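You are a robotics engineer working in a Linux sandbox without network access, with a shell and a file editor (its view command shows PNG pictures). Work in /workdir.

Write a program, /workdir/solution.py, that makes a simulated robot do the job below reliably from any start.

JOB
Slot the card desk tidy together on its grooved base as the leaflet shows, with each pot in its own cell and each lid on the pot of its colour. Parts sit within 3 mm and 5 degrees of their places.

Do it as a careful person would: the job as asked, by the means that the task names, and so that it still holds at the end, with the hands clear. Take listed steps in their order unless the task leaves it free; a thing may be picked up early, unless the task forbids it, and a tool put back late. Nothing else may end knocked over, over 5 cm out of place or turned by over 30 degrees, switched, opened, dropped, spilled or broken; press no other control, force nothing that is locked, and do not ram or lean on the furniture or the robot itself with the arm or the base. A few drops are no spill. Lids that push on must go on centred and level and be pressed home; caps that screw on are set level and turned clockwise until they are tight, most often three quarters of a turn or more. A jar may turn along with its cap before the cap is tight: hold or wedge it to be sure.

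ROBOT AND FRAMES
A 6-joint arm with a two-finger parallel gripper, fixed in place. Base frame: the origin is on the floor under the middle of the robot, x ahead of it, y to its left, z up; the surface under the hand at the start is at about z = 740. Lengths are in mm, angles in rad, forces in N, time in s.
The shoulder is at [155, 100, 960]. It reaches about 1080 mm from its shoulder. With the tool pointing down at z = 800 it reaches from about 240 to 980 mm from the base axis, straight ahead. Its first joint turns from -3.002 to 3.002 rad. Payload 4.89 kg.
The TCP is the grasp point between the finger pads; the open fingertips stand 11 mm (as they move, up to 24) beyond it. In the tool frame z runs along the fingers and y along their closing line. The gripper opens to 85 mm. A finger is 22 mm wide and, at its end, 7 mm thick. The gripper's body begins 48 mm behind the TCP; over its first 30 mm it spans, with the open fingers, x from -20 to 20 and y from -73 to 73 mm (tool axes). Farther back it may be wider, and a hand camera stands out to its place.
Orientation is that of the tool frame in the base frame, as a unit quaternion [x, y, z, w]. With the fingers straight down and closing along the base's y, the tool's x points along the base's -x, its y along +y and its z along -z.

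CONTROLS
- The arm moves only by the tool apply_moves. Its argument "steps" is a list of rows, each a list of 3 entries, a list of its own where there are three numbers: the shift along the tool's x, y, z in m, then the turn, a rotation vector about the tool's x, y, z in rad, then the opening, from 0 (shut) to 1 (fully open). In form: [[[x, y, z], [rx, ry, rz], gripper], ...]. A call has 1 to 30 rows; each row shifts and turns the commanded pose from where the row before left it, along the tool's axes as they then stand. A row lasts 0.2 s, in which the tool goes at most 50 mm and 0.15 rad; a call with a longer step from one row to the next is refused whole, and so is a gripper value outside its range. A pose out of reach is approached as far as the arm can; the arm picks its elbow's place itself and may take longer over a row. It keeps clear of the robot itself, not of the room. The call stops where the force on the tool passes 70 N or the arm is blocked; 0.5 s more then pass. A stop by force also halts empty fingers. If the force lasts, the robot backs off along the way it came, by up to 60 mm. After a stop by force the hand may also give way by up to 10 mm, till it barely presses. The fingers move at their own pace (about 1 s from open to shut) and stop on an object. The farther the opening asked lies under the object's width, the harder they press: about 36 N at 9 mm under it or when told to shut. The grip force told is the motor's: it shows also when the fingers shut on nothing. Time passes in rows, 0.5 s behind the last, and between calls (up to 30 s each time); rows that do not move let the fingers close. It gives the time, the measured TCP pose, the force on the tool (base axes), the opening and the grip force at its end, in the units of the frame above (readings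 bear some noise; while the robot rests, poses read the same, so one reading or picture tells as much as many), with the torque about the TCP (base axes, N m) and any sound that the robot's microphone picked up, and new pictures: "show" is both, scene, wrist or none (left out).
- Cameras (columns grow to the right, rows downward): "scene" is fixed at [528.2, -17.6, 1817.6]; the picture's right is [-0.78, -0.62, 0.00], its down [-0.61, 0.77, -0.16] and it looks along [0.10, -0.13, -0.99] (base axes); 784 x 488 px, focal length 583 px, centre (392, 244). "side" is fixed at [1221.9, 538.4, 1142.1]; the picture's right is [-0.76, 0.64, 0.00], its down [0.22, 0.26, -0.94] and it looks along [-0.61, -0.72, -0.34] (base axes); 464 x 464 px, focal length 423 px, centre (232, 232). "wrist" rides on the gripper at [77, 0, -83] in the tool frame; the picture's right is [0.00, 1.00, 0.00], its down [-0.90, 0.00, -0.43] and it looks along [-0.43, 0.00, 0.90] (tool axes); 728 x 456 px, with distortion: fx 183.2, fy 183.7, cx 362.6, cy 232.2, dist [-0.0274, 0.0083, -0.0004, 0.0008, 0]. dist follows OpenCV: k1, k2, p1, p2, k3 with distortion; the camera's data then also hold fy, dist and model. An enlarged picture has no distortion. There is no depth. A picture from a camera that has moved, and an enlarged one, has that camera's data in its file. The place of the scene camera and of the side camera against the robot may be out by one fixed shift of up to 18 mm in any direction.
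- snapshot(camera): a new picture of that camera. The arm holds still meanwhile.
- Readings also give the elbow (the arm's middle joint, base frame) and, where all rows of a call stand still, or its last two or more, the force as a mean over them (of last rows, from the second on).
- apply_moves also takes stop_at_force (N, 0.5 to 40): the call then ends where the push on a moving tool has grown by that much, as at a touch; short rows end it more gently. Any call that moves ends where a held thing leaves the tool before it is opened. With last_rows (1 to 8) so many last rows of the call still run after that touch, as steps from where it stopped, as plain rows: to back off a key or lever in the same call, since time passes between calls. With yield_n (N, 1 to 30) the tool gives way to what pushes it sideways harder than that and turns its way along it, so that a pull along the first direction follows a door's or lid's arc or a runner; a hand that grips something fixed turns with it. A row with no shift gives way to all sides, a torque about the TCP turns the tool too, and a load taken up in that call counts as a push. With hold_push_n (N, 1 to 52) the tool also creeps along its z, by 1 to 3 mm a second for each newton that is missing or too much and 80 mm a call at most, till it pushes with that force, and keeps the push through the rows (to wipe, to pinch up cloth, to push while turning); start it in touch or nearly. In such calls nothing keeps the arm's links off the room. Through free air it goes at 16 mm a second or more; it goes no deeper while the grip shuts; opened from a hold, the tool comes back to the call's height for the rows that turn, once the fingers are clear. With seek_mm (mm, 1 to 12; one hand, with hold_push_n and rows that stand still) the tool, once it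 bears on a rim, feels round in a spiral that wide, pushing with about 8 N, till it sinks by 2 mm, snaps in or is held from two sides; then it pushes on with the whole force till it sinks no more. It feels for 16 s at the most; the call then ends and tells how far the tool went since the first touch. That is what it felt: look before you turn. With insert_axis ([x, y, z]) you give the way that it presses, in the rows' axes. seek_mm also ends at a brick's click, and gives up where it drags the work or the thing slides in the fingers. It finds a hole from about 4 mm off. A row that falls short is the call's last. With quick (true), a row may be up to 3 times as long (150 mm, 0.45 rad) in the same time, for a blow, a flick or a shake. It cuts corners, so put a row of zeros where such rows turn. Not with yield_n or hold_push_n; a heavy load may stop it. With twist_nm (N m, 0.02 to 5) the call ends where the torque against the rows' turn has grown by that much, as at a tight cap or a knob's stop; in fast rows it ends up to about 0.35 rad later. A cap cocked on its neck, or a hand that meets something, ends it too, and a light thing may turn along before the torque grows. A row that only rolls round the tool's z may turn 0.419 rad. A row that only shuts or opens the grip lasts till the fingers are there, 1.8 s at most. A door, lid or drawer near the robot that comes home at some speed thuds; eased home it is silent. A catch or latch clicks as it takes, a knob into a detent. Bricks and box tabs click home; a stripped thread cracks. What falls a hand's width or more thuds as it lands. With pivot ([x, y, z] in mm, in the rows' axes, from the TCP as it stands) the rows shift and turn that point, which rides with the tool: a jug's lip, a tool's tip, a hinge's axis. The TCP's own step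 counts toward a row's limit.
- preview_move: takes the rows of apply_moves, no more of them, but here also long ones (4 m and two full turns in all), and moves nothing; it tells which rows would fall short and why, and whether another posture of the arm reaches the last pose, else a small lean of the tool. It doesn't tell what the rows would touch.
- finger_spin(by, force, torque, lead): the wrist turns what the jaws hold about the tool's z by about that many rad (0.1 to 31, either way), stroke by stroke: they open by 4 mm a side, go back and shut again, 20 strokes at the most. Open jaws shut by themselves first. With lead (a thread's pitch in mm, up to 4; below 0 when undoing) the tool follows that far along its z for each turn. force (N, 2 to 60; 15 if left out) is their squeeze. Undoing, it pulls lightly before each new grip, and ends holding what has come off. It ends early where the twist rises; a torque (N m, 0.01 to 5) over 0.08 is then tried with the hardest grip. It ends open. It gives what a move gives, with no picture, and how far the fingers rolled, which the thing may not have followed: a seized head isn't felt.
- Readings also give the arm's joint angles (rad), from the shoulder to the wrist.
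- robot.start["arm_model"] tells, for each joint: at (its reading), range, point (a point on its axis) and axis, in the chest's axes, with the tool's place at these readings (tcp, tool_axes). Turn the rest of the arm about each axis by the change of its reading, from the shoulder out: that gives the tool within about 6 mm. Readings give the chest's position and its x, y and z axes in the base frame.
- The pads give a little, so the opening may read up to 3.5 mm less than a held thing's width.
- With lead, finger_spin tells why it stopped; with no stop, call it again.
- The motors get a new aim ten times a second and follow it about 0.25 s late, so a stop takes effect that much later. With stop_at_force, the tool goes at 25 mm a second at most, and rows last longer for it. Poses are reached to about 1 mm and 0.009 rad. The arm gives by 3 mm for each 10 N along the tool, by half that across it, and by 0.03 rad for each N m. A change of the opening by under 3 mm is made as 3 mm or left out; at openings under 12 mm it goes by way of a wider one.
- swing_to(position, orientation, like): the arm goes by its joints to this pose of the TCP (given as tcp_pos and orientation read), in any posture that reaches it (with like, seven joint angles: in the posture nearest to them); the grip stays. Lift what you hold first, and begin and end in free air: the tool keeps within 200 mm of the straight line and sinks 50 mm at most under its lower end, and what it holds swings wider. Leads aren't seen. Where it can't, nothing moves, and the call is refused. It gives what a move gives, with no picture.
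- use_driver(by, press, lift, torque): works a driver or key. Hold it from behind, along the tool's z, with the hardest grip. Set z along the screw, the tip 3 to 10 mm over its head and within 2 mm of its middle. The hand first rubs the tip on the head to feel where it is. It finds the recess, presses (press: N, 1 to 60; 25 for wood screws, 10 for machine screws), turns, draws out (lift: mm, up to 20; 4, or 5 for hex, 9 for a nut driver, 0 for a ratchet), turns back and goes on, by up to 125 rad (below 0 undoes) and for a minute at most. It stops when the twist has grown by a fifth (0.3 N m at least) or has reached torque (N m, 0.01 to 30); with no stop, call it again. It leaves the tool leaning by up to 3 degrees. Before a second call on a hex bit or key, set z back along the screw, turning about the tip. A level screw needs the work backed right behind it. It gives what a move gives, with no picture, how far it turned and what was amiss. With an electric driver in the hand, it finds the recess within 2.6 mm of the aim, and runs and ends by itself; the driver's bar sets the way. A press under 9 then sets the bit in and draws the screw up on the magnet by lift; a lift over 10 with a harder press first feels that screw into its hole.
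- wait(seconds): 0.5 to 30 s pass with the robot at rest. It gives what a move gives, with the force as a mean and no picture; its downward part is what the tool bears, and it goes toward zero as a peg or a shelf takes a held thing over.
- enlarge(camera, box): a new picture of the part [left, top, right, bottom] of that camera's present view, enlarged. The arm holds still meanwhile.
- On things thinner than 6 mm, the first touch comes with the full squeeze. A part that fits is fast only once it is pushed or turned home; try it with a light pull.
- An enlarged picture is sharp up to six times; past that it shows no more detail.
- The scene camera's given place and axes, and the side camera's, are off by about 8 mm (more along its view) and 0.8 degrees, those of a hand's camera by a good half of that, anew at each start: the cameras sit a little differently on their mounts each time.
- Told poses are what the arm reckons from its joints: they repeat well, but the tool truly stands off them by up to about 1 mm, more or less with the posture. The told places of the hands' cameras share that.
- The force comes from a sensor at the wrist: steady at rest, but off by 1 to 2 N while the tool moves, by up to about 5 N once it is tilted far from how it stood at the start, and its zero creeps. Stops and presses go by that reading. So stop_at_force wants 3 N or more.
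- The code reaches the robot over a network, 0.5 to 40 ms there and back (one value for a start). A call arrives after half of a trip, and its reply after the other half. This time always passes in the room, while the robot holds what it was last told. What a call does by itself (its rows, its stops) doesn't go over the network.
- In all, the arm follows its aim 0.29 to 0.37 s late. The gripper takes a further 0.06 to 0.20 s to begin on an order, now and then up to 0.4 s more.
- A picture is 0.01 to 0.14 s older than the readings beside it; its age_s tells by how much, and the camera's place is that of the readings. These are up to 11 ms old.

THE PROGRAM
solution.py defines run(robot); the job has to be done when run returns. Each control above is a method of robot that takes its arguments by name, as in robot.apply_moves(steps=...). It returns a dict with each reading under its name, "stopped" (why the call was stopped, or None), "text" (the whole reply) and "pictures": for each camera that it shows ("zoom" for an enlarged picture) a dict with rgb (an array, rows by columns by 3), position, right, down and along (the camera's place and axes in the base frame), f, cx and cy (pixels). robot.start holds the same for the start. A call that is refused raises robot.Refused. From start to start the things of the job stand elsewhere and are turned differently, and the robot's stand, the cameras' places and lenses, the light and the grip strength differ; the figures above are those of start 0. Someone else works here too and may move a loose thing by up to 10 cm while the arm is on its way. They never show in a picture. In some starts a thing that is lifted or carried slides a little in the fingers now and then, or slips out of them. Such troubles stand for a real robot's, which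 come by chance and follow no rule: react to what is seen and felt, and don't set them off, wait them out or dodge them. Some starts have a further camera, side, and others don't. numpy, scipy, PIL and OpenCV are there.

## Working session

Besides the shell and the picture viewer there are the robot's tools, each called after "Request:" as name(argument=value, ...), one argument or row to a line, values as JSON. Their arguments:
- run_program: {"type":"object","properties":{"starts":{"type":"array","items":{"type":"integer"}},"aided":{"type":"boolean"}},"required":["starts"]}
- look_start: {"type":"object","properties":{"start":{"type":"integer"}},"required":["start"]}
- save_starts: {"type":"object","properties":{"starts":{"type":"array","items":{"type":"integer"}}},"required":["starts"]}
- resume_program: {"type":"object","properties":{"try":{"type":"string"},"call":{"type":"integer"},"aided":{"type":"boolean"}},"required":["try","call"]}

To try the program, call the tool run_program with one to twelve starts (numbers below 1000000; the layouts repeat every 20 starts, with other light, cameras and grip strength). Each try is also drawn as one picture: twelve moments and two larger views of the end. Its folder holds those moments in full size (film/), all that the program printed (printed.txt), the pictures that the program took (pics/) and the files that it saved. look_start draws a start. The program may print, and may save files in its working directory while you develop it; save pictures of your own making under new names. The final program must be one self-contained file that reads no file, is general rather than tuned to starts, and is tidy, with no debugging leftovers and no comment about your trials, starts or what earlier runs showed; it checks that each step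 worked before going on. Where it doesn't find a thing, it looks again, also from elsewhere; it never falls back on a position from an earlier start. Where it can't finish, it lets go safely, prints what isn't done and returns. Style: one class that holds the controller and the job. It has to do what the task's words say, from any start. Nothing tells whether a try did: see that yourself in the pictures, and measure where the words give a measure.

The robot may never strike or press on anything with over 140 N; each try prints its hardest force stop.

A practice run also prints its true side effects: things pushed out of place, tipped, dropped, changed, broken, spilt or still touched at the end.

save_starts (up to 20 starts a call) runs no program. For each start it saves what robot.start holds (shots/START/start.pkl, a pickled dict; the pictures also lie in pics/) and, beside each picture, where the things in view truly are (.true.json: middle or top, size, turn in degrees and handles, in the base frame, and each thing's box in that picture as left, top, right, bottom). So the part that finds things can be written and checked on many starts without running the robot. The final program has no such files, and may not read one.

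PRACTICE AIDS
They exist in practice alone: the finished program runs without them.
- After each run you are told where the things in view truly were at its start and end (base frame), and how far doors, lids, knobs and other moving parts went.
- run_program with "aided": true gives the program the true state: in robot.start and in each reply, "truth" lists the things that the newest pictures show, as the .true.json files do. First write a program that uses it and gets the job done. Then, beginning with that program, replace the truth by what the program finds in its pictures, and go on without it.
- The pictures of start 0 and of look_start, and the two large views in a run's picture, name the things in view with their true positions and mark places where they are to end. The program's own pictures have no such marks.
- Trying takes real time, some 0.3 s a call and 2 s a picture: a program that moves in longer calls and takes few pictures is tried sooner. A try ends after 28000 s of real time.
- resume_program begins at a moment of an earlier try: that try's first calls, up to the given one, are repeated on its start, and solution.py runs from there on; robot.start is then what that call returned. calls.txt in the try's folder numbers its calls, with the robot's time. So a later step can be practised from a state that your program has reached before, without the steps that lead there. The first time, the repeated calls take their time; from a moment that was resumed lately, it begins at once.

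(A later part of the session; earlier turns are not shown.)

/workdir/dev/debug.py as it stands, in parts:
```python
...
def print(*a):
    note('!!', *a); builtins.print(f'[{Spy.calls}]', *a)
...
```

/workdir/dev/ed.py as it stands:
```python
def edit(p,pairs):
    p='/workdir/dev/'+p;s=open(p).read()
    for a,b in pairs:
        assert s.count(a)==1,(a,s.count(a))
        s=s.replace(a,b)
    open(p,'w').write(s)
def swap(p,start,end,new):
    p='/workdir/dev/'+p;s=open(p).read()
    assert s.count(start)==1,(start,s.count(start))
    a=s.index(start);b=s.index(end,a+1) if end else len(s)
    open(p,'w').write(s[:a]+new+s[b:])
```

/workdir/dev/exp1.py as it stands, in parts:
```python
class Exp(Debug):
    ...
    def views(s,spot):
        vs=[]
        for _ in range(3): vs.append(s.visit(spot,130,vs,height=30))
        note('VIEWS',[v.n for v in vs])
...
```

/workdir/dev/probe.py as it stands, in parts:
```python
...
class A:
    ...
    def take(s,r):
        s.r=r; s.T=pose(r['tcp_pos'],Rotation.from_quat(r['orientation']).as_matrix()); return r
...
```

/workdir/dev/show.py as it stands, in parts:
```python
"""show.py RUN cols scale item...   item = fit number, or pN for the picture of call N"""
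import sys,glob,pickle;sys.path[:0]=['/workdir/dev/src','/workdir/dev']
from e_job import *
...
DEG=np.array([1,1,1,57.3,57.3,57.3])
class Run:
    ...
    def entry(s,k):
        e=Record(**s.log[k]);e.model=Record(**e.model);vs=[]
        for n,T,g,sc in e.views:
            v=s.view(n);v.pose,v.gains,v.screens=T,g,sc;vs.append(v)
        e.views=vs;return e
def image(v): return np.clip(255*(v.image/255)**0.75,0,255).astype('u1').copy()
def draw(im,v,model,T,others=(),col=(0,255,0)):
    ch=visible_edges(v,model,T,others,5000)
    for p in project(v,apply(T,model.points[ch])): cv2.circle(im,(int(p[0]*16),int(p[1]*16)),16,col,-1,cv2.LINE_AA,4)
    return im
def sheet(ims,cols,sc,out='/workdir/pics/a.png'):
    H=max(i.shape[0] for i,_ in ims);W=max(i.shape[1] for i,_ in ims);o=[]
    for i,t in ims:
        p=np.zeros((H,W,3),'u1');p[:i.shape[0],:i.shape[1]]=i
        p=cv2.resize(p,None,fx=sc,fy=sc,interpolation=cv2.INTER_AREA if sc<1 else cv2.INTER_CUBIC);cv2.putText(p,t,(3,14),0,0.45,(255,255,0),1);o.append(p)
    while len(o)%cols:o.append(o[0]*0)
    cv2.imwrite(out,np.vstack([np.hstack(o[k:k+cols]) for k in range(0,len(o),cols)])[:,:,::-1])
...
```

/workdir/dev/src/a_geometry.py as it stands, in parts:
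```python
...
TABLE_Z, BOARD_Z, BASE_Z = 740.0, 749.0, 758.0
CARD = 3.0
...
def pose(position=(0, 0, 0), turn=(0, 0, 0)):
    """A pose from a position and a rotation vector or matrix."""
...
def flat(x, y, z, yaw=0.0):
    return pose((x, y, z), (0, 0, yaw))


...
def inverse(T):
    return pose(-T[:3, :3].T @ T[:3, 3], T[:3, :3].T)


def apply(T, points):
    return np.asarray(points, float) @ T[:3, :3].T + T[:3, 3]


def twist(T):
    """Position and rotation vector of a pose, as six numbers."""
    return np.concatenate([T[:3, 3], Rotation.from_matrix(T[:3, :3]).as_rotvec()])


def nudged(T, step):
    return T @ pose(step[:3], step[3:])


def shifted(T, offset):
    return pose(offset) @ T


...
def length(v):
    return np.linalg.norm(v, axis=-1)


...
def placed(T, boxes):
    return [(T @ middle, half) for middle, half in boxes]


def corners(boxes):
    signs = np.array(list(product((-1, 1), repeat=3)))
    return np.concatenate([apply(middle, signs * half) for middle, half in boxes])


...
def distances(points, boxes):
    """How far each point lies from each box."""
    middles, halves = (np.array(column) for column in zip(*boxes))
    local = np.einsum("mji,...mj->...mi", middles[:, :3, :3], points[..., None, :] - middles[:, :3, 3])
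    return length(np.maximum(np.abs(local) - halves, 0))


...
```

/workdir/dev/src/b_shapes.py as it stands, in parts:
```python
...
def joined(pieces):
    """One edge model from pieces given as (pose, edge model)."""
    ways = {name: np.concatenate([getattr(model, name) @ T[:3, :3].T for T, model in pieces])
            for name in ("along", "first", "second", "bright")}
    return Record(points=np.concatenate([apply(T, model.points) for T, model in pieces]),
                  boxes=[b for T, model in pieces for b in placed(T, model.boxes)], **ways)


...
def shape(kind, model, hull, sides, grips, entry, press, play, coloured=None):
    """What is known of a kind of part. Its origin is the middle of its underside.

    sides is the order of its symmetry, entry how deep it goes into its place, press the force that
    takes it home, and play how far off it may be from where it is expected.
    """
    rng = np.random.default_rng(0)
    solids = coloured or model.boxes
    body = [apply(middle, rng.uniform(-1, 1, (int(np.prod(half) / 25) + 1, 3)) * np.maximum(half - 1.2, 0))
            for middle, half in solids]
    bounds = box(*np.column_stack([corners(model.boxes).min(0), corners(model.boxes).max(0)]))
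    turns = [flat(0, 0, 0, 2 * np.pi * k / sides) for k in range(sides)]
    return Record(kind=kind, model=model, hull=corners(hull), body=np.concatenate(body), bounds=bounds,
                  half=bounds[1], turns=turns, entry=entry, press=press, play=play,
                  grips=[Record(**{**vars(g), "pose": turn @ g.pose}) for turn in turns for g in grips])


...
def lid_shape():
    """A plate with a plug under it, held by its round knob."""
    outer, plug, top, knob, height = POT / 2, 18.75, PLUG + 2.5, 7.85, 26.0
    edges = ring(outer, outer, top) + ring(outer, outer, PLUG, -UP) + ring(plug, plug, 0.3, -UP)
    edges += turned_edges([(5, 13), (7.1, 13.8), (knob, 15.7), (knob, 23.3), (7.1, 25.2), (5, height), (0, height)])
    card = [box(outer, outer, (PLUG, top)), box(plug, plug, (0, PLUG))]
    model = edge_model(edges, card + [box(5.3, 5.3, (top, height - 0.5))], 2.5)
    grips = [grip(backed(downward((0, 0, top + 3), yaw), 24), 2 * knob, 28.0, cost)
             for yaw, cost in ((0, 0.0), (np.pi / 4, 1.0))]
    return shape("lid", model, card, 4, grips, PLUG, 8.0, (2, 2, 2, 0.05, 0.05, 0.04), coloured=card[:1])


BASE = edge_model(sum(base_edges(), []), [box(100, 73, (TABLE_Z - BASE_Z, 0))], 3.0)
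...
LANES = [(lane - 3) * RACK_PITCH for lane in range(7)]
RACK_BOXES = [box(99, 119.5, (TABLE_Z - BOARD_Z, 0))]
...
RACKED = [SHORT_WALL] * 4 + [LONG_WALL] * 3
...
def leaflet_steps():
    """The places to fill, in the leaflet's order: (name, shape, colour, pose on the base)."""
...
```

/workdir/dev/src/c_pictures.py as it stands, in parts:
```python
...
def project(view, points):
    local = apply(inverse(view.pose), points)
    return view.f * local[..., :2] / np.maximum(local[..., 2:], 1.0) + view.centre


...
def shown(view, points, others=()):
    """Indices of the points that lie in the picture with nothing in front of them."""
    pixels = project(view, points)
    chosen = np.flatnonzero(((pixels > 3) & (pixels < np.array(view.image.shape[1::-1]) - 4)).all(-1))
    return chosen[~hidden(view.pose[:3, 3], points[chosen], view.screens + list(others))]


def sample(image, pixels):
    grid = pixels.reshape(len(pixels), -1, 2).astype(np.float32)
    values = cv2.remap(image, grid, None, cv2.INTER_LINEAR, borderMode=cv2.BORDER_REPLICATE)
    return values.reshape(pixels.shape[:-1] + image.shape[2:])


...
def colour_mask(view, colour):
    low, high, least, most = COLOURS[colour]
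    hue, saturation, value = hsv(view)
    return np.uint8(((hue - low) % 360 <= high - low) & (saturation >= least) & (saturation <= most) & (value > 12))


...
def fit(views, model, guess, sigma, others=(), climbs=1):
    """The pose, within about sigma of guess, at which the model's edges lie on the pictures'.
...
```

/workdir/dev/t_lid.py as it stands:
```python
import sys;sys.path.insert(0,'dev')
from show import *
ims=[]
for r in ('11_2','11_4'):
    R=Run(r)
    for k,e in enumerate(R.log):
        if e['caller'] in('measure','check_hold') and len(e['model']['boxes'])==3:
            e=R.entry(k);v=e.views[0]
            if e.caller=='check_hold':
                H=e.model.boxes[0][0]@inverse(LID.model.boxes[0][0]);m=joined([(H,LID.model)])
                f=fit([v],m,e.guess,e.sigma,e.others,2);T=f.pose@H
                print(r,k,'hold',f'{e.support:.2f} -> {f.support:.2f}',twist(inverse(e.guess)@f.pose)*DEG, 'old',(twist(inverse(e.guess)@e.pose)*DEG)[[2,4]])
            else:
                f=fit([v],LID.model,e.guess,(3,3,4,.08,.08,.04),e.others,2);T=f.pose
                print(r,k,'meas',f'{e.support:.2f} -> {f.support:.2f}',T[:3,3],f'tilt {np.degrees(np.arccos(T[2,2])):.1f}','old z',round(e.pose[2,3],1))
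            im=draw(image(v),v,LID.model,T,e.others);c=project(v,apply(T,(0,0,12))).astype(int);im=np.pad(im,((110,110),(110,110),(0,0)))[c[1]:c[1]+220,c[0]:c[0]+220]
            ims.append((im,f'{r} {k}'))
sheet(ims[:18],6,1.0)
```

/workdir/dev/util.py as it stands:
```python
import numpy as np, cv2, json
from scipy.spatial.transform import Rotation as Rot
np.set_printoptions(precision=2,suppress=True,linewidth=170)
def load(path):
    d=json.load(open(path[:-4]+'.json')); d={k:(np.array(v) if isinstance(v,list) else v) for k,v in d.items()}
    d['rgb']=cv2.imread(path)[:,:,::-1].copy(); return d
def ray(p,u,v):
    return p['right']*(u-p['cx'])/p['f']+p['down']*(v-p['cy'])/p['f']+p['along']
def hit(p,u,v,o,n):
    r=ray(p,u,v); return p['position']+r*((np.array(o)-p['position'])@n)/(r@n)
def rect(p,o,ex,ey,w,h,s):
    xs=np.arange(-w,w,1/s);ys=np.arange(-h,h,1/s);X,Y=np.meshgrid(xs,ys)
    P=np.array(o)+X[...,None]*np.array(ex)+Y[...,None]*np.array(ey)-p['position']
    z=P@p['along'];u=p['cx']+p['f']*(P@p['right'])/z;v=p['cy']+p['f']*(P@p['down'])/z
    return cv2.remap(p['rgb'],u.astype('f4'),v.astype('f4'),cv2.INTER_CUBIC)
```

View /workdir/pics/a.png

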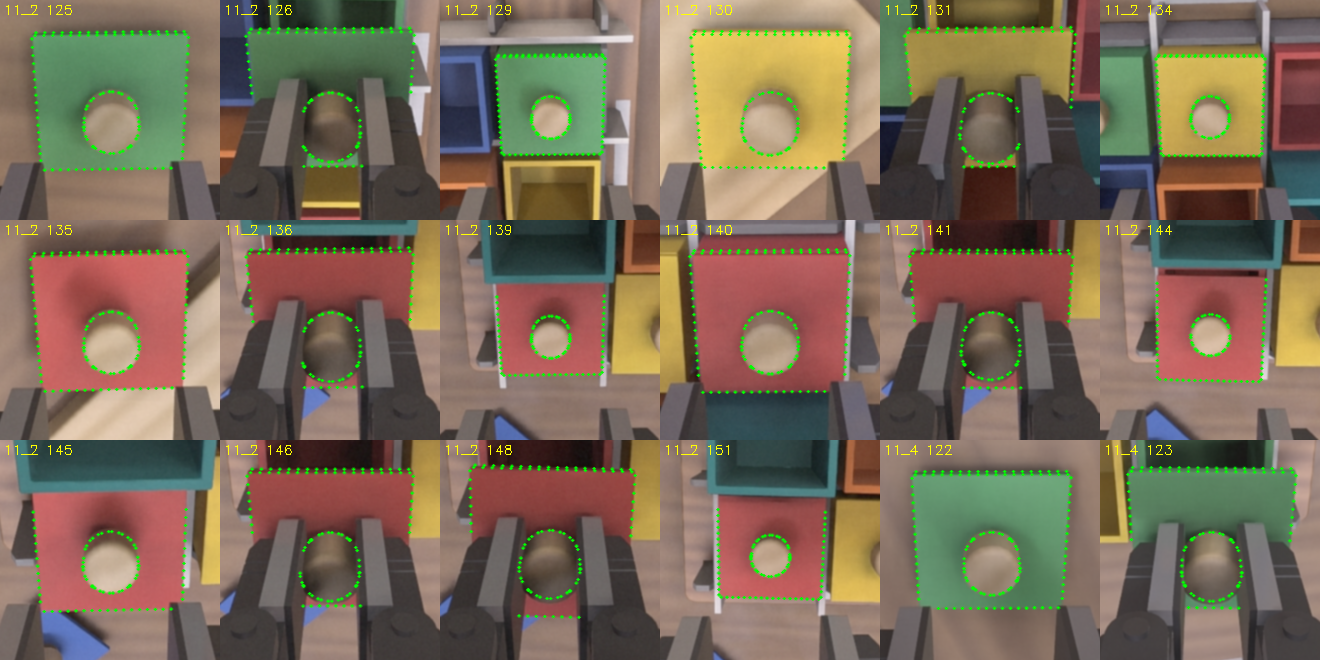

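```bash
cd /workdir; sed -i 's/18.75, PLUG + 2.5, 7.85/18.75, PLUG + CARD, 7.85/' dev/src/b_shapes.py; python3 dev/t_lid.py | awk '{ $4="";$5=""; print}' | head -22 | cut -c1-100
cat > dev/t_track.py <<'EOF'
import sys;sys.path.insert(0,'dev')
from show import *
steps=leaflet_steps()
for r in ('11_2','11_4'):
    R=Run(r);names=[l.split('INSPECT ')[1].rsplit(' ',1)[0] for l in open(R.dir+'/printed.txt') if 'INSPECT' in l]
    lines=[l for l in open(R.dir+'/printed.txt') if 'INSPECT' in l]
    ks=[k for k,e in enumerate(R.log) if e['caller']=='inspect'];base=R.log[ks[0]]['guess'];b0=base
    for k,l in zip(ks,lines):
        n=[i for i,s in enumerate(steps) if s[0] in l][0];e=R.entry(k);v=e.views[0]
        m=joined([(np.eye(4),BASE)]+[(s[3],s[1].model) for s in steps[:n]]);own=placed(base@steps[n][3],steps[n][1].model.boxes)
        f=fit([v],m,base,(2,2,.05,.0002,.0002,.015),own)
        g=fit([v],BASE,f.pose,(.7,.7,.05,.0002,.0002,.005),own+placed(f.pose,m.boxes[1:]),0)
        base=g.pose
        t=lambda T:(twist(inverse(b0)@T)*DEG)[[0,1,5]]
        print(r,steps[n][0][:12].ljust(12),'old',t(e.pose),'joint',t(f.pose),f'{f.support:.2f}','base',t(g.pose),f'{g.support:.2f}/{g.asked}')
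EOF
python3 dev/t_track.py
```

```text
11_2 125 meas   0.85 [ 480.26 -485.95 740.92] tilt 0.8 old z 740.8
11_2 126 hold   0.87 [-0.4 -0.52 0.45 0.08 -0.09 0.21] old [ 0.45 -0.67]
11_2 129 meas   0.87 [691.2 -27.05 811.43] tilt 1.0 old z 811.3
11_2 130 meas   0.72 [ 692.95 -198.22 749.54] tilt 1.4 old z 749.4
11_2 131 hold   0.89 [ 0.21 0.52 -0.55 -0.07 0.41 0.13] old [ 0.95 -1.11]
11_2 134 meas   0.96 [727.96 8.95 810.87] tilt 0.5 old z 811.3
11_2 135 meas   0.78 [ 624.57 -330.05 745.46] tilt 11.2 old z 746.1
11_2 136 hold   0.84 [-0.4 -0.49 2.27 0.09 -2. 0.03] old [ 1.63 -1.73]
11_2 139 meas   0.99 [764.12 43. 810.6 ] tilt 0.7 old z 810.5
11_2 140 meas   0.90 [762.77 44.29 812.73] tilt 1.6 old z 812.4
11_2 141 hold   0.78 [-0.7 -0.12 3.87 -0.06 -2.74 0.56] old [ 3.45 -2.67]
11_2 144 meas   0.93 [760.8 48.77 815.05] tilt 7.8 old z 814.7
11_2 145 meas   0.90 [761.08 48.83 814.49] tilt 7.4 old z 814.8
11_2 146 hold   0.83 [-1.14 -0.19 2.11 -0. -0.87 0.55] old [ 1.96 -1.21]
11_2 148 hold   0.66 [ 1.39 0.22 -0.73 -0.04 -5.22 1.14] old [-1.12 -7.12]
11_2 151 meas   0.99 [763.93 43.07 810.53] tilt 1.0 old z 810.3
11_4 122 meas   0.77 [313.27 160.26 740.18] tilt 0.6 old z 740.6
11_4 123 hold   0.81 [ 0.55 -0.49 -0.89 0.03 0.43 0.09] old [-1.06 0.16]
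11_4 126 meas   0.86 [420.75 440.12 810.83] tilt 1.0 old z 810.4
11_4 127 meas   0.84 [419.99 440.53 810.2 ] tilt 1.0 old z 810.4
11_4 128 hold   0.91 [-1.25 -0.62 1.64 0.11 0.22 -0.08] old [ 1.54 -0.05]
11_4 131 meas   0.88 [418.68 440.9 812.69] tilt 1.9 old z 814.0
11_2 back long wa old [ 0.36 -0.19 -0.31] joint [ 0.34 -0.19 -0.31] 0.89 base [ 0.33 -0.2  -0.32] 0.89/368
11_2 middle long  old [ 0.11 -0.4  -0.3 ] joint [-0.53 -0.3  -0.32] 0.91 base [ 0.08 -0.4  -0.31] 0.88/327
11_2 front long w old [ 0.06 -0.94 -0.43] joint [-0.31 -0.67 -0.23] 0.81 base [-0.02 -0.92 -0.39] 0.77/274
11_2 short wall 1 old [ 0.07 -0.77 -0.4 ] joint [ 0.4  -0.61 -0.34] 0.89 base [ 0.08 -0.77 -0.4 ] 0.94/304
11_2 short wall 2 old [-0.14 -1.02 -0.41] joint [ 0.35 -0.81 -0.35] 0.89 base [-0.11 -1.01 -0.4 ] 0.96/321
11_2 short wall 3 old [-0.3  -0.24 -0.37] joint [-0.16 -0.32 -0.31] 0.93 base [-0.29 -0.24 -0.36] 0.96/235
11_2 short wall 4 old [-0.09 -0.45 -0.34] joint [-0.62 -0.61 -0.42] 0.89 base [-0.11 -0.45 -0.36] 0.98/193
11_2 blue pot     old [-0.51 -0.67 -0.83] joint [-0.94  0.81 -0.77] 0.74 base [-0.5   0.42 -0.82] 0.62/220
11_2 orange pot   old [-0.64 -0.58 -0.89] joint [-1.53  0.96 -0.87] 0.75 base [-1.16 -0.33 -0.89] 0.78/207
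11_2 teal pot     old [ 2.39 -0.64 -0.93] joint [-1.28  0.71 -0.8 ] 0.74 base [-0.53 -0.5  -0.85] 0.93/154
11_2 teal pot     old [-0.61 -0.45 -0.86] joint [-1.09  0.81 -0.96] 0.72 base [-0.64 -0.39 -0.88] 0.92/222
11_2 green pot    old [-0.61 -0.66 -0.74] joint [-1.02  0.78 -0.89] 0.70 base [-0.61 -0.55 -0.78] 0.81/214
11_2 yellow pot   old [ 0.4  -0.09 -0.05] joint [ 1.47 -0.38 -0.28] 0.72 base [ 0.89 -0.11 -0.12] 0.59/201
11_2 red pot      old [ 2.67 -1.9  -0.23] joint [ 2.21  1.43 -0.54] 0.78 base [ 2.66  0.97 -0.4 ] 0.69/159
11_2 red pot      old [ 2.6   1.2  -0.26] joint [ 2.22  1.21 -0.37] 0.85 base [ 2.59  1.12 -0.25] 0.98/201
11_2 green lid    old [ 2.82  1.08 -0.29] joint [ 2.46  1.19 -0.36] 0.85 base [ 2.82  1.1  -0.3 ] 0.93/169
11_2 yellow lid   old [ 2.6   0.75 -0.28] joint [ 2.1   0.79 -0.42] 0.80 base [ 2.58  0.74 -0.29] 0.96/218
11_2 red lid      old [ 2.73 -4.1  -0.27] joint [ 2.22  1.3  -0.47] 0.85 base [ 2.73  1.54 -0.34] 0.92/86
11_2 red lid      old [ 2.6  -4.29 -0.24] joint [ 2.16  0.75 -0.38] 0.82 base [ 2.6   0.9  -0.36] 0.72/78
11_2 red lid      old [ 2.75 -7.12 -0.29] joint [ 2.    0.91 -0.48] 0.86 base [ 2.75  1.42 -0.34] 0.82/112
11_4 back long wa old [-3.17 -2.1   0.4 ] joint [-3.2  -2.11  0.4 ] 0.82 base [-3.23 -2.11  0.41] 0.82/365
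11_4 middle long  old [-2.12 -2.12  0.34] joint [-2.25 -2.11  0.36] 0.94 base [-2.04 -2.12  0.35] 0.92/331
11_4 front long w old [-1.22 -2.39  0.6 ] joint [-1.71 -2.45  0.69] 0.87 base [-1.33 -2.49  0.71] 0.69/243
11_4 short wall 1 old [-0.74 -2.43  0.73] joint [-1.35 -2.29  0.77] 0.91 base [-0.76 -2.42  0.74] 0.99/310
11_4 short wall 2 old [-1.01 -2.33  0.78] joint [-1.68 -3.86  0.84] 0.68 base [-1.05 -2.38  0.79] 0.91/290
11_4 short wall 3 old [-1.05 -2.76  0.69] joint [-1.72 -3.34  0.78] 0.81 base [-1.1  -2.81  0.7 ] 0.91/284
11_4 short wall 4 old [-0.97 -2.74  0.66] joint [-1.7  -3.04  0.83] 0.88 base [-1.01 -2.78  0.68] 0.93/244
11_4 blue pot     old [-2.28 -2.68  0.84] joint [-1.53 -3.17  0.84] 0.85 base [-2.3  -2.72  0.88] 0.79/239
11_4 orange pot   old [-0.94 -2.62  0.69] joint [-1.66 -2.68  0.84] 0.91 base [-1.16 -2.61  0.74] 0.65/284
11_4 teal pot     old [-0.91 -2.36  0.73] joint [-1.59 -1.8   0.77] 0.77 base [-0.93 -2.42  0.75] 0.83/305
11_4 green pot    old [-1.53 -1.88  0.76] joint [-1.85 -1.66  0.62] 0.85 base [-1.56 -1.86  0.75] 0.98/127
11_4 yellow pot   old [-1.57 -2.33  0.89] joint [-1.82 -1.49  0.65] 0.76 base [-1.56 -2.34  0.79] 0.89/116
11_4 red pot      old [-1.06 -2.66  0.7 ] joint [-1.81 -1.82  0.8 ] 0.77 base [-1.09 -2.57  0.78] 0.75/223
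11_4 green lid    old [-1.6  -6.26  0.54] joint [-1.92 -1.8   0.64] 0.92 base [-1.67 -1.91  0.69] 0.95/108
11_4 green lid    old [-1.09 -2.6   0.77] joint [-1.21 -2.12  0.58] 0.88 base [-1.09 -2.71  0.74] 1.00/204
11_4 green lid    old [-1.12 -2.89  0.75] joint [-1.4  -2.26  0.6 ] 0.87 base [-1.15 -2.89  0.73] 1.00/204
11_4 green lid    old [-1.04 -2.6   0.69] joint [-1.27 -2.08  0.61] 0.87 base [-1.08 -2.65  0.71] 1.00/206
```

```bash
cd /workdir; sed -i 's/18.75, PLUG + CARD, 7.85/18.75, PLUG + 2.5, 7.85/' dev/src/b_shapes.py
cat > dev/t_hold.py <<'EOF'
import sys;sys.path.insert(0,'dev')
from show import *
np.set_printoptions(precision=1,suppress=True,linewidth=200)
ims=[]
for r in ('11_2','11_3','11_4'):
    R=Run(r)
    for k,e in enumerate(R.log):
        if e['caller']=='check_hold' and e['sigma'][0]==0.1:
            e=R.entry(k);v=e.views[0];out=[]
            for slide in ((0,0,0,0,0,0),(0,0,3,0,0,0),(2,0,6,0,0.06,0),(-3,0,0,0,-0.1,0)):
                g=nudged(e.pose,-np.array(slide))
                a=fit([v],e.model,g,(.3,.5,.3,.005,.002,.004));b=fit([v],e.model,g,(3,.5,4,.005,.06,.004),climbs=2)
                out.append(f'{a.support:.2f} {b.support:.2f} {(twist(inverse(e.pose)@b.pose)*DEG)[[0,2,4]]}'.ljust(29))
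            print(r,k,len(e.model.boxes),*out)
            if r=='11_2' and len(ims)<6 and k not in(51,69,75): ims.append((draw(image(v),v,e.model,e.pose),str(k)))
sheet(ims,2,0.9)
EOF
python3 dev/t_hold.py
```

```text
11_2 45 11 0.80 0.83 [-0.   0.9  0.2]    0.56 0.89 [-0.2  1.3  0.3]    0.37 0.89 [-0.   0.9  0.1]    0.77 0.67 [2.1 5.2 9.3]      
11_2 51 11 0.82 0.86 [0.5 0.6 0.1]       0.49 0.85 [ 0.7  0.3 -0. ]    0.37 0.85 [ 0.8  0.  -0.1]    0.54 0.71 [ 5.2 -2.6  5.6]   
11_2 57 11 0.76 0.77 [ 0.2 -0.5 -0.2]    0.53 0.90 [ 0.5 -1.3 -0.5]    0.34 0.87 [ 0.6 -1.6 -0.7]    0.53 0.77 [ 8.  -6.5  6.2]   
11_2 63 9 0.85 0.88 [0.8 0.6 2.6]       0.71 0.80 [ 3.5 -0.9  8.1]    0.55 0.88 [ 1.8 -1.9  2. ]    0.58 0.82 [3.  0.6 8.7]      
11_2 69 9 0.80 0.85 [ 0.5 -1.3 -0.6]    0.65 0.85 [ 1.  -2.7 -0.8]    0.51 0.85 [ 1.4 -3.7 -1.1]    0.55 0.76 [3.2 0.1 8.4]      
11_2 75 9 0.86 0.85 [ 0.6 -1.5 -0.5]    0.63 0.85 [ 1.2 -2.9 -0.7]    0.56 0.85 [ 1.5 -4.  -1. ]    0.47 0.75 [ 3.9 -1.8  8.7]   
11_2 81 9 0.81 0.92 [ 0.7 -2.4 -1. ]    0.79 0.93 [ 1.1 -3.6 -1.2]    0.56 0.92 [ 1.5 -4.5 -1.4]    0.62 0.91 [ 0.7 -2.4 -0.9]   
11_3 40 11 0.56 0.63 [2.6 0.9 8.5]       0.73 0.58 [ 3.7 -1.9  7.5]    0.45 0.86 [ 0.8 -3.   1.3]    0.50 0.72 [2.9 0.8 8.8]      
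11_3 46 11 0.75 0.84 [ 1.1 -0.1 -0.1]    0.62 0.93 [ 1.6 -1.3 -0.4]    0.60 0.94 [ 1.8 -1.8 -0.6]    0.54 0.77 [4.4 1.1 6.9]      
11_3 52 11 0.92 0.94 [-0.2  1.1  0.5]    0.64 0.94 [-0.   0.8  0.4]    0.67 0.77 [ 0.6 -0.7 -0. ]    0.68 0.73 [3.7 0.3 6.9]      
11_3 58 9 0.72 0.83 [ 0.8 -1.7  0. ]    0.55 0.54 [ 4.9 -1.   4.8]    0.46 0.51 [ 6.9 -2.6  3. ]    0.53 0.80 [ 3.5  0.7 10.2]   
11_3 64 9 0.83 0.76 [ 0.1 -1.7 -0.5]    0.74 0.80 [ 0.8 -3.3 -0.8]    0.63 0.81 [ 1.2 -4.3 -1.2]    0.59 0.81 [ 4.3 -1.1 10.8]   
11_3 70 9 0.67 0.76 [ 0.7 -0.5  2.2]    0.63 0.84 [ 1.4 -2.3  1.8]    0.48 0.77 [ 1.8 -3.3  1.5]    0.54 0.78 [ 3.8  0.8 11.4]   
11_4 47 11 0.90 0.93 [ 1.2 -2.  -0.5]    0.64 0.80 [ 1.6 -3.  -0.9]    0.51 0.81 [ 1.9 -3.7 -1.1]    0.68 0.76 [3.7 1.5 7.8]      
11_4 53 11 0.84 0.83 [ 2.1 -4.6 -1.4]    0.61 0.81 [ 2.2 -4.8 -1.5]    0.50 0.83 [ 2.7 -5.8 -1.9]    0.71 0.84 [ 4.9 -2.4  6.6]   
11_4 59 11 0.80 0.77 [ 1.6 -3.1 -0.8]    0.57 0.78 [ 2.1 -4.1 -1.2]    0.43 0.80 [ 2.8 -5.5 -1.6]    0.75 0.75 [4.4 0.6 8.2]      
11_4 65 9 0.93 0.94 [-0.1 -0.5 -0.4]    0.71 0.91 [ 0.6 -2.3 -0.7]    0.59 0.94 [ 1.1 -3.5 -1. ]    0.67 0.82 [ 4.4 -0.7 10.9]   
11_4 71 9 0.86 0.93 [ 0.1 -0.9 -0.9]    0.79 0.95 [ 0.7 -2.5 -1.2]    0.68 0.91 [ 1.1 -3.5 -1.4]    0.56 0.76 [ 4.7 -0.8 10.9]   
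11_4 77 9 0.94 0.88 [ 5.  -1.8 10.2]    0.73 0.96 [ 3.1 -2.5  5. ]    0.57 0.96 [ 2.1 -5.3 -1.3]    0.80 0.90 [ 4.6 -1.7  9.7]   
11_4 83 9 0.91 0.92 [-0.1 -0.2 -0.2]    0.75 0.96 [ 0.8 -2.6 -0.6]    0.68 0.89 [ 1.  -3.  -0.8]    0.76 0.88 [ 2.2 -0.2  6. ]   
```

View /workdir/pics/a.png

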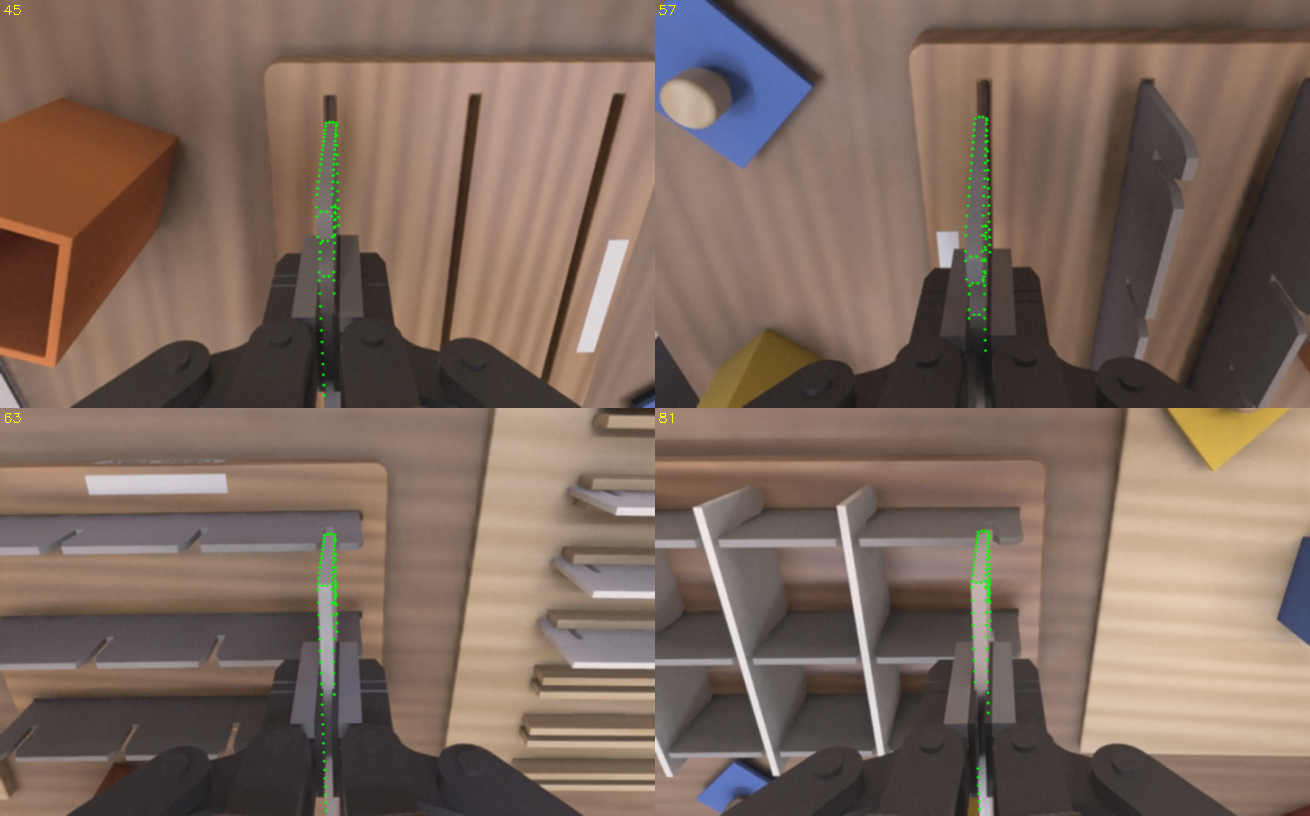

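```bash
cd /workdir
cat >> dev/src/c_pictures.py <<'EOF'


def refit(views, model, guess, firm, loose, others=()):
    """Fits within firm of guess, unless a fit within loose is clearly better borne out."""
    near, far = fit(views, model, guess, firm, others), fit(views, model, guess, loose, others, 2)
    return far if far.support > near.support + 0.12 else near


# ---------------------------------------------------------------- finding a fallen part

CELL = 4.0
TUMBLES = np.array([flat(0, 0, 0, yaw) @ pose(turn=(0, pitch, 0)) @ pose(turn=(roll, 0, 0))
                    for yaw in np.radians(range(0, 180, 5)) for pitch in np.radians((0, -7, 7, -15, 15, -26, 26, 90))
                    for roll in np.radians(range(0, 360, 15))])


def unexplained(view, colour, known):
    """The colour's mask without the known boxes and the view's screens."""
    mask = colour_mask(view, colour)
    for solid in known + view.screens:
        points = corners([(solid[0], solid[1] + 1.5)])
        if apply(inverse(view.pose), points)[:, 2].min() > 5:
            cv2.fillConvexPoly(mask, cv2.convexHull(np.int32(project(view, points))), 0)
    return cv2.morphologyEx(mask, cv2.MORPH_OPEN, np.ones((3, 3), np.uint8))


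def evidence(views, colour, points, twins, others):
    """For each point, from -1 to 1, how well the views agree that something new of the colour is there."""
    votes = []
    for view in views:
        reach = np.ones((int(CELL * view.f / length(view.pose[:3, 3] - points.mean(0)) / 2) * 2 + 1,) * 2, np.uint8)
        rating = 1.2 * colour_mask(view, colour) + 0.8 * unexplained(view, colour, twins) - 1
        votes.append(sample(cv2.dilate(np.float32(rating), reach), project(view, points).reshape(500, -1, 2)).ravel())
    likely, total = np.flatnonzero(np.max(votes, axis=0) > 0.5), np.full(len(points), -1.0)
    total[likely] = 0
    for view, vote in zip(views, votes):
        seen = likely[shown(view, points[likely], twins + others)]
        total[seen] += vote[seen] / len(views)
    return total


def hunt(views, form, colour, middle, twins, others):
    """The pose, in any attitude, of a part near middle that the views show; twins are known things of its colour."""
    size = (100, 100, 50)
    origin = np.array([*(middle[:2] - CELL * 50), TABLE_Z + 2 - 6 * CELL])
    points = origin + CELL * np.indices(size).reshape(3, -1).T
    volume = np.float32(evidence(views, colour, points, twins, others))
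    volume[points[:, 2] < TABLE_Z - 2] = -1
    hub = form.hull.mean(0)
    inner, outer = form.body[::len(form.body) // 60] - hub, form.halo - hub
    crowd = cv2.blur(np.maximum(volume, 0).reshape(size), (5, 5)).ravel()
    spots = np.argsort(-volume - crowd)[:2500:5]
    strides, scores = np.array([size[1] * size[2], size[2], 1]), []
    for T in TUMBLES:
        inside, outside = (volume.take(spots[:, None] + np.int32(np.round(apply(T, body) / CELL)) @ strides, mode="clip")
                           for body in (inner, outer))
        scores.append(inside.mean(1) - 0.5 * np.maximum(outside + 0.3, 0).mean(1))
    scores, tried = np.array(scores), []
    best = Record(merit=0.0)
    for k in np.argsort(-scores.max(1))[:400]:
        guess = shifted(TUMBLES[k], points[spots[scores[k].argmax()]]) @ pose(-hub)
        if len(tried) < 14 and all(min(length(apply(guess @ turn, form.hull) - apply(other, form.hull)).max()
                                       for turn in form.turns) > 14 for other in tried):
            tried.append(guess)
            found = fit(views, form.model, guess, (3, 3, 3, 0.12, 0.06, 0.06), twins + others, 2)
            cells = np.int32(np.round((apply(found.pose, inner + hub) - origin) / CELL)) @ strides
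            found.merit = found.support * (0.7 + 0.3 * volume.take(cells, mode="clip").mean())
            best = max(best, found, key=lambda option: option.merit)
    return best
EOF
python3 - <<'EOF'
import sys; sys.path.insert(0,'/workdir/dev')
from ed import *
edit('src/b_shapes.py',[('''    turns = [flat(0, 0, 0, 2''','''    rim = np.array([way for way in product(np.linspace(-1, 1, 5), repeat=3) if max(np.abs(way)) == 1])
    halo = apply(bounds[0], np.unique(rim * (bounds[1] > CARD), axis=0) * (bounds[1] + 7))
    halo = halo[distances(halo, [bounds])[:, 0] > 5]
    turns = [flat(0, 0, 0, 2'''),("body=np.concatenate(body), bounds=bounds,","body=np.concatenate(body), halo=halo, bounds=bounds,")])
EOF
cat > dev/t_hunt.py <<'EOF'
import sys,time;sys.path.insert(0,'dev')
from show import *
import c_pictures
R=Run(14);d=R.d
walls={k:d['rack']@flat(0,y,0) for k,y in enumerate(LANES)}
cases=[((54,56,58),0,(436,-347),(429,-354,767)),((89,91,93),4,(949,130),(954,120,775)),((107,109,111),1,(880,205),(849,191,770)),((125,127,129),5,(746,-8),(766,-43,760))]
ims=[]
for ns,lane,mid,true in cases:
    vs=[R.view(n) for n in ns];form=RACKED[lane];del walls[lane]
    twins=[b for k,T in walls.items() for b in placed(T,[RACKED[k].bounds])];others=placed(d['base'],BASE.boxes)+placed(d['rack'],RACK_BOXES)
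    t=time.time();f=hunt(vs,form,'grey',np.array([*mid,760.]),twins,others)
    print(f'{f.merit:.2f} {f.support:.2f}',apply(f.pose,form.bounds[0][:3,3])-true,f.pose[:3,2],round(time.time()-t,1))
    walls[lane]=f.pose
    for v in vs:
        im=image(v);u=unexplained(v,'grey',twins)>0;m=colour_mask(v,'grey')>0;im[m]=im[m]*.6+(0,0,100);im[u]=im[u]*.6+(100,0,0)
        ims.append((draw(im,v,form.model,f.pose,twins+others),str(v.n)))
sheet(ims,3,0.6)
EOF
python3 dev/t_hunt.py
```

```text
0.99 0.99 [ 0.05  0.42 -0.25] [-0.07 -0.07  1.  ] 3.9
0.80 0.81 [0.42 1.68 0.29] [-0.02  0.02  1.  ] 4.1
0.91 0.91 [0.05 1.02 0.29] [-0.  0.  1.] 4.7
0.94 0.94 [ 0.1   1.3  -0.38] [ 0.93 -0.36  0.  ] 5.1
```

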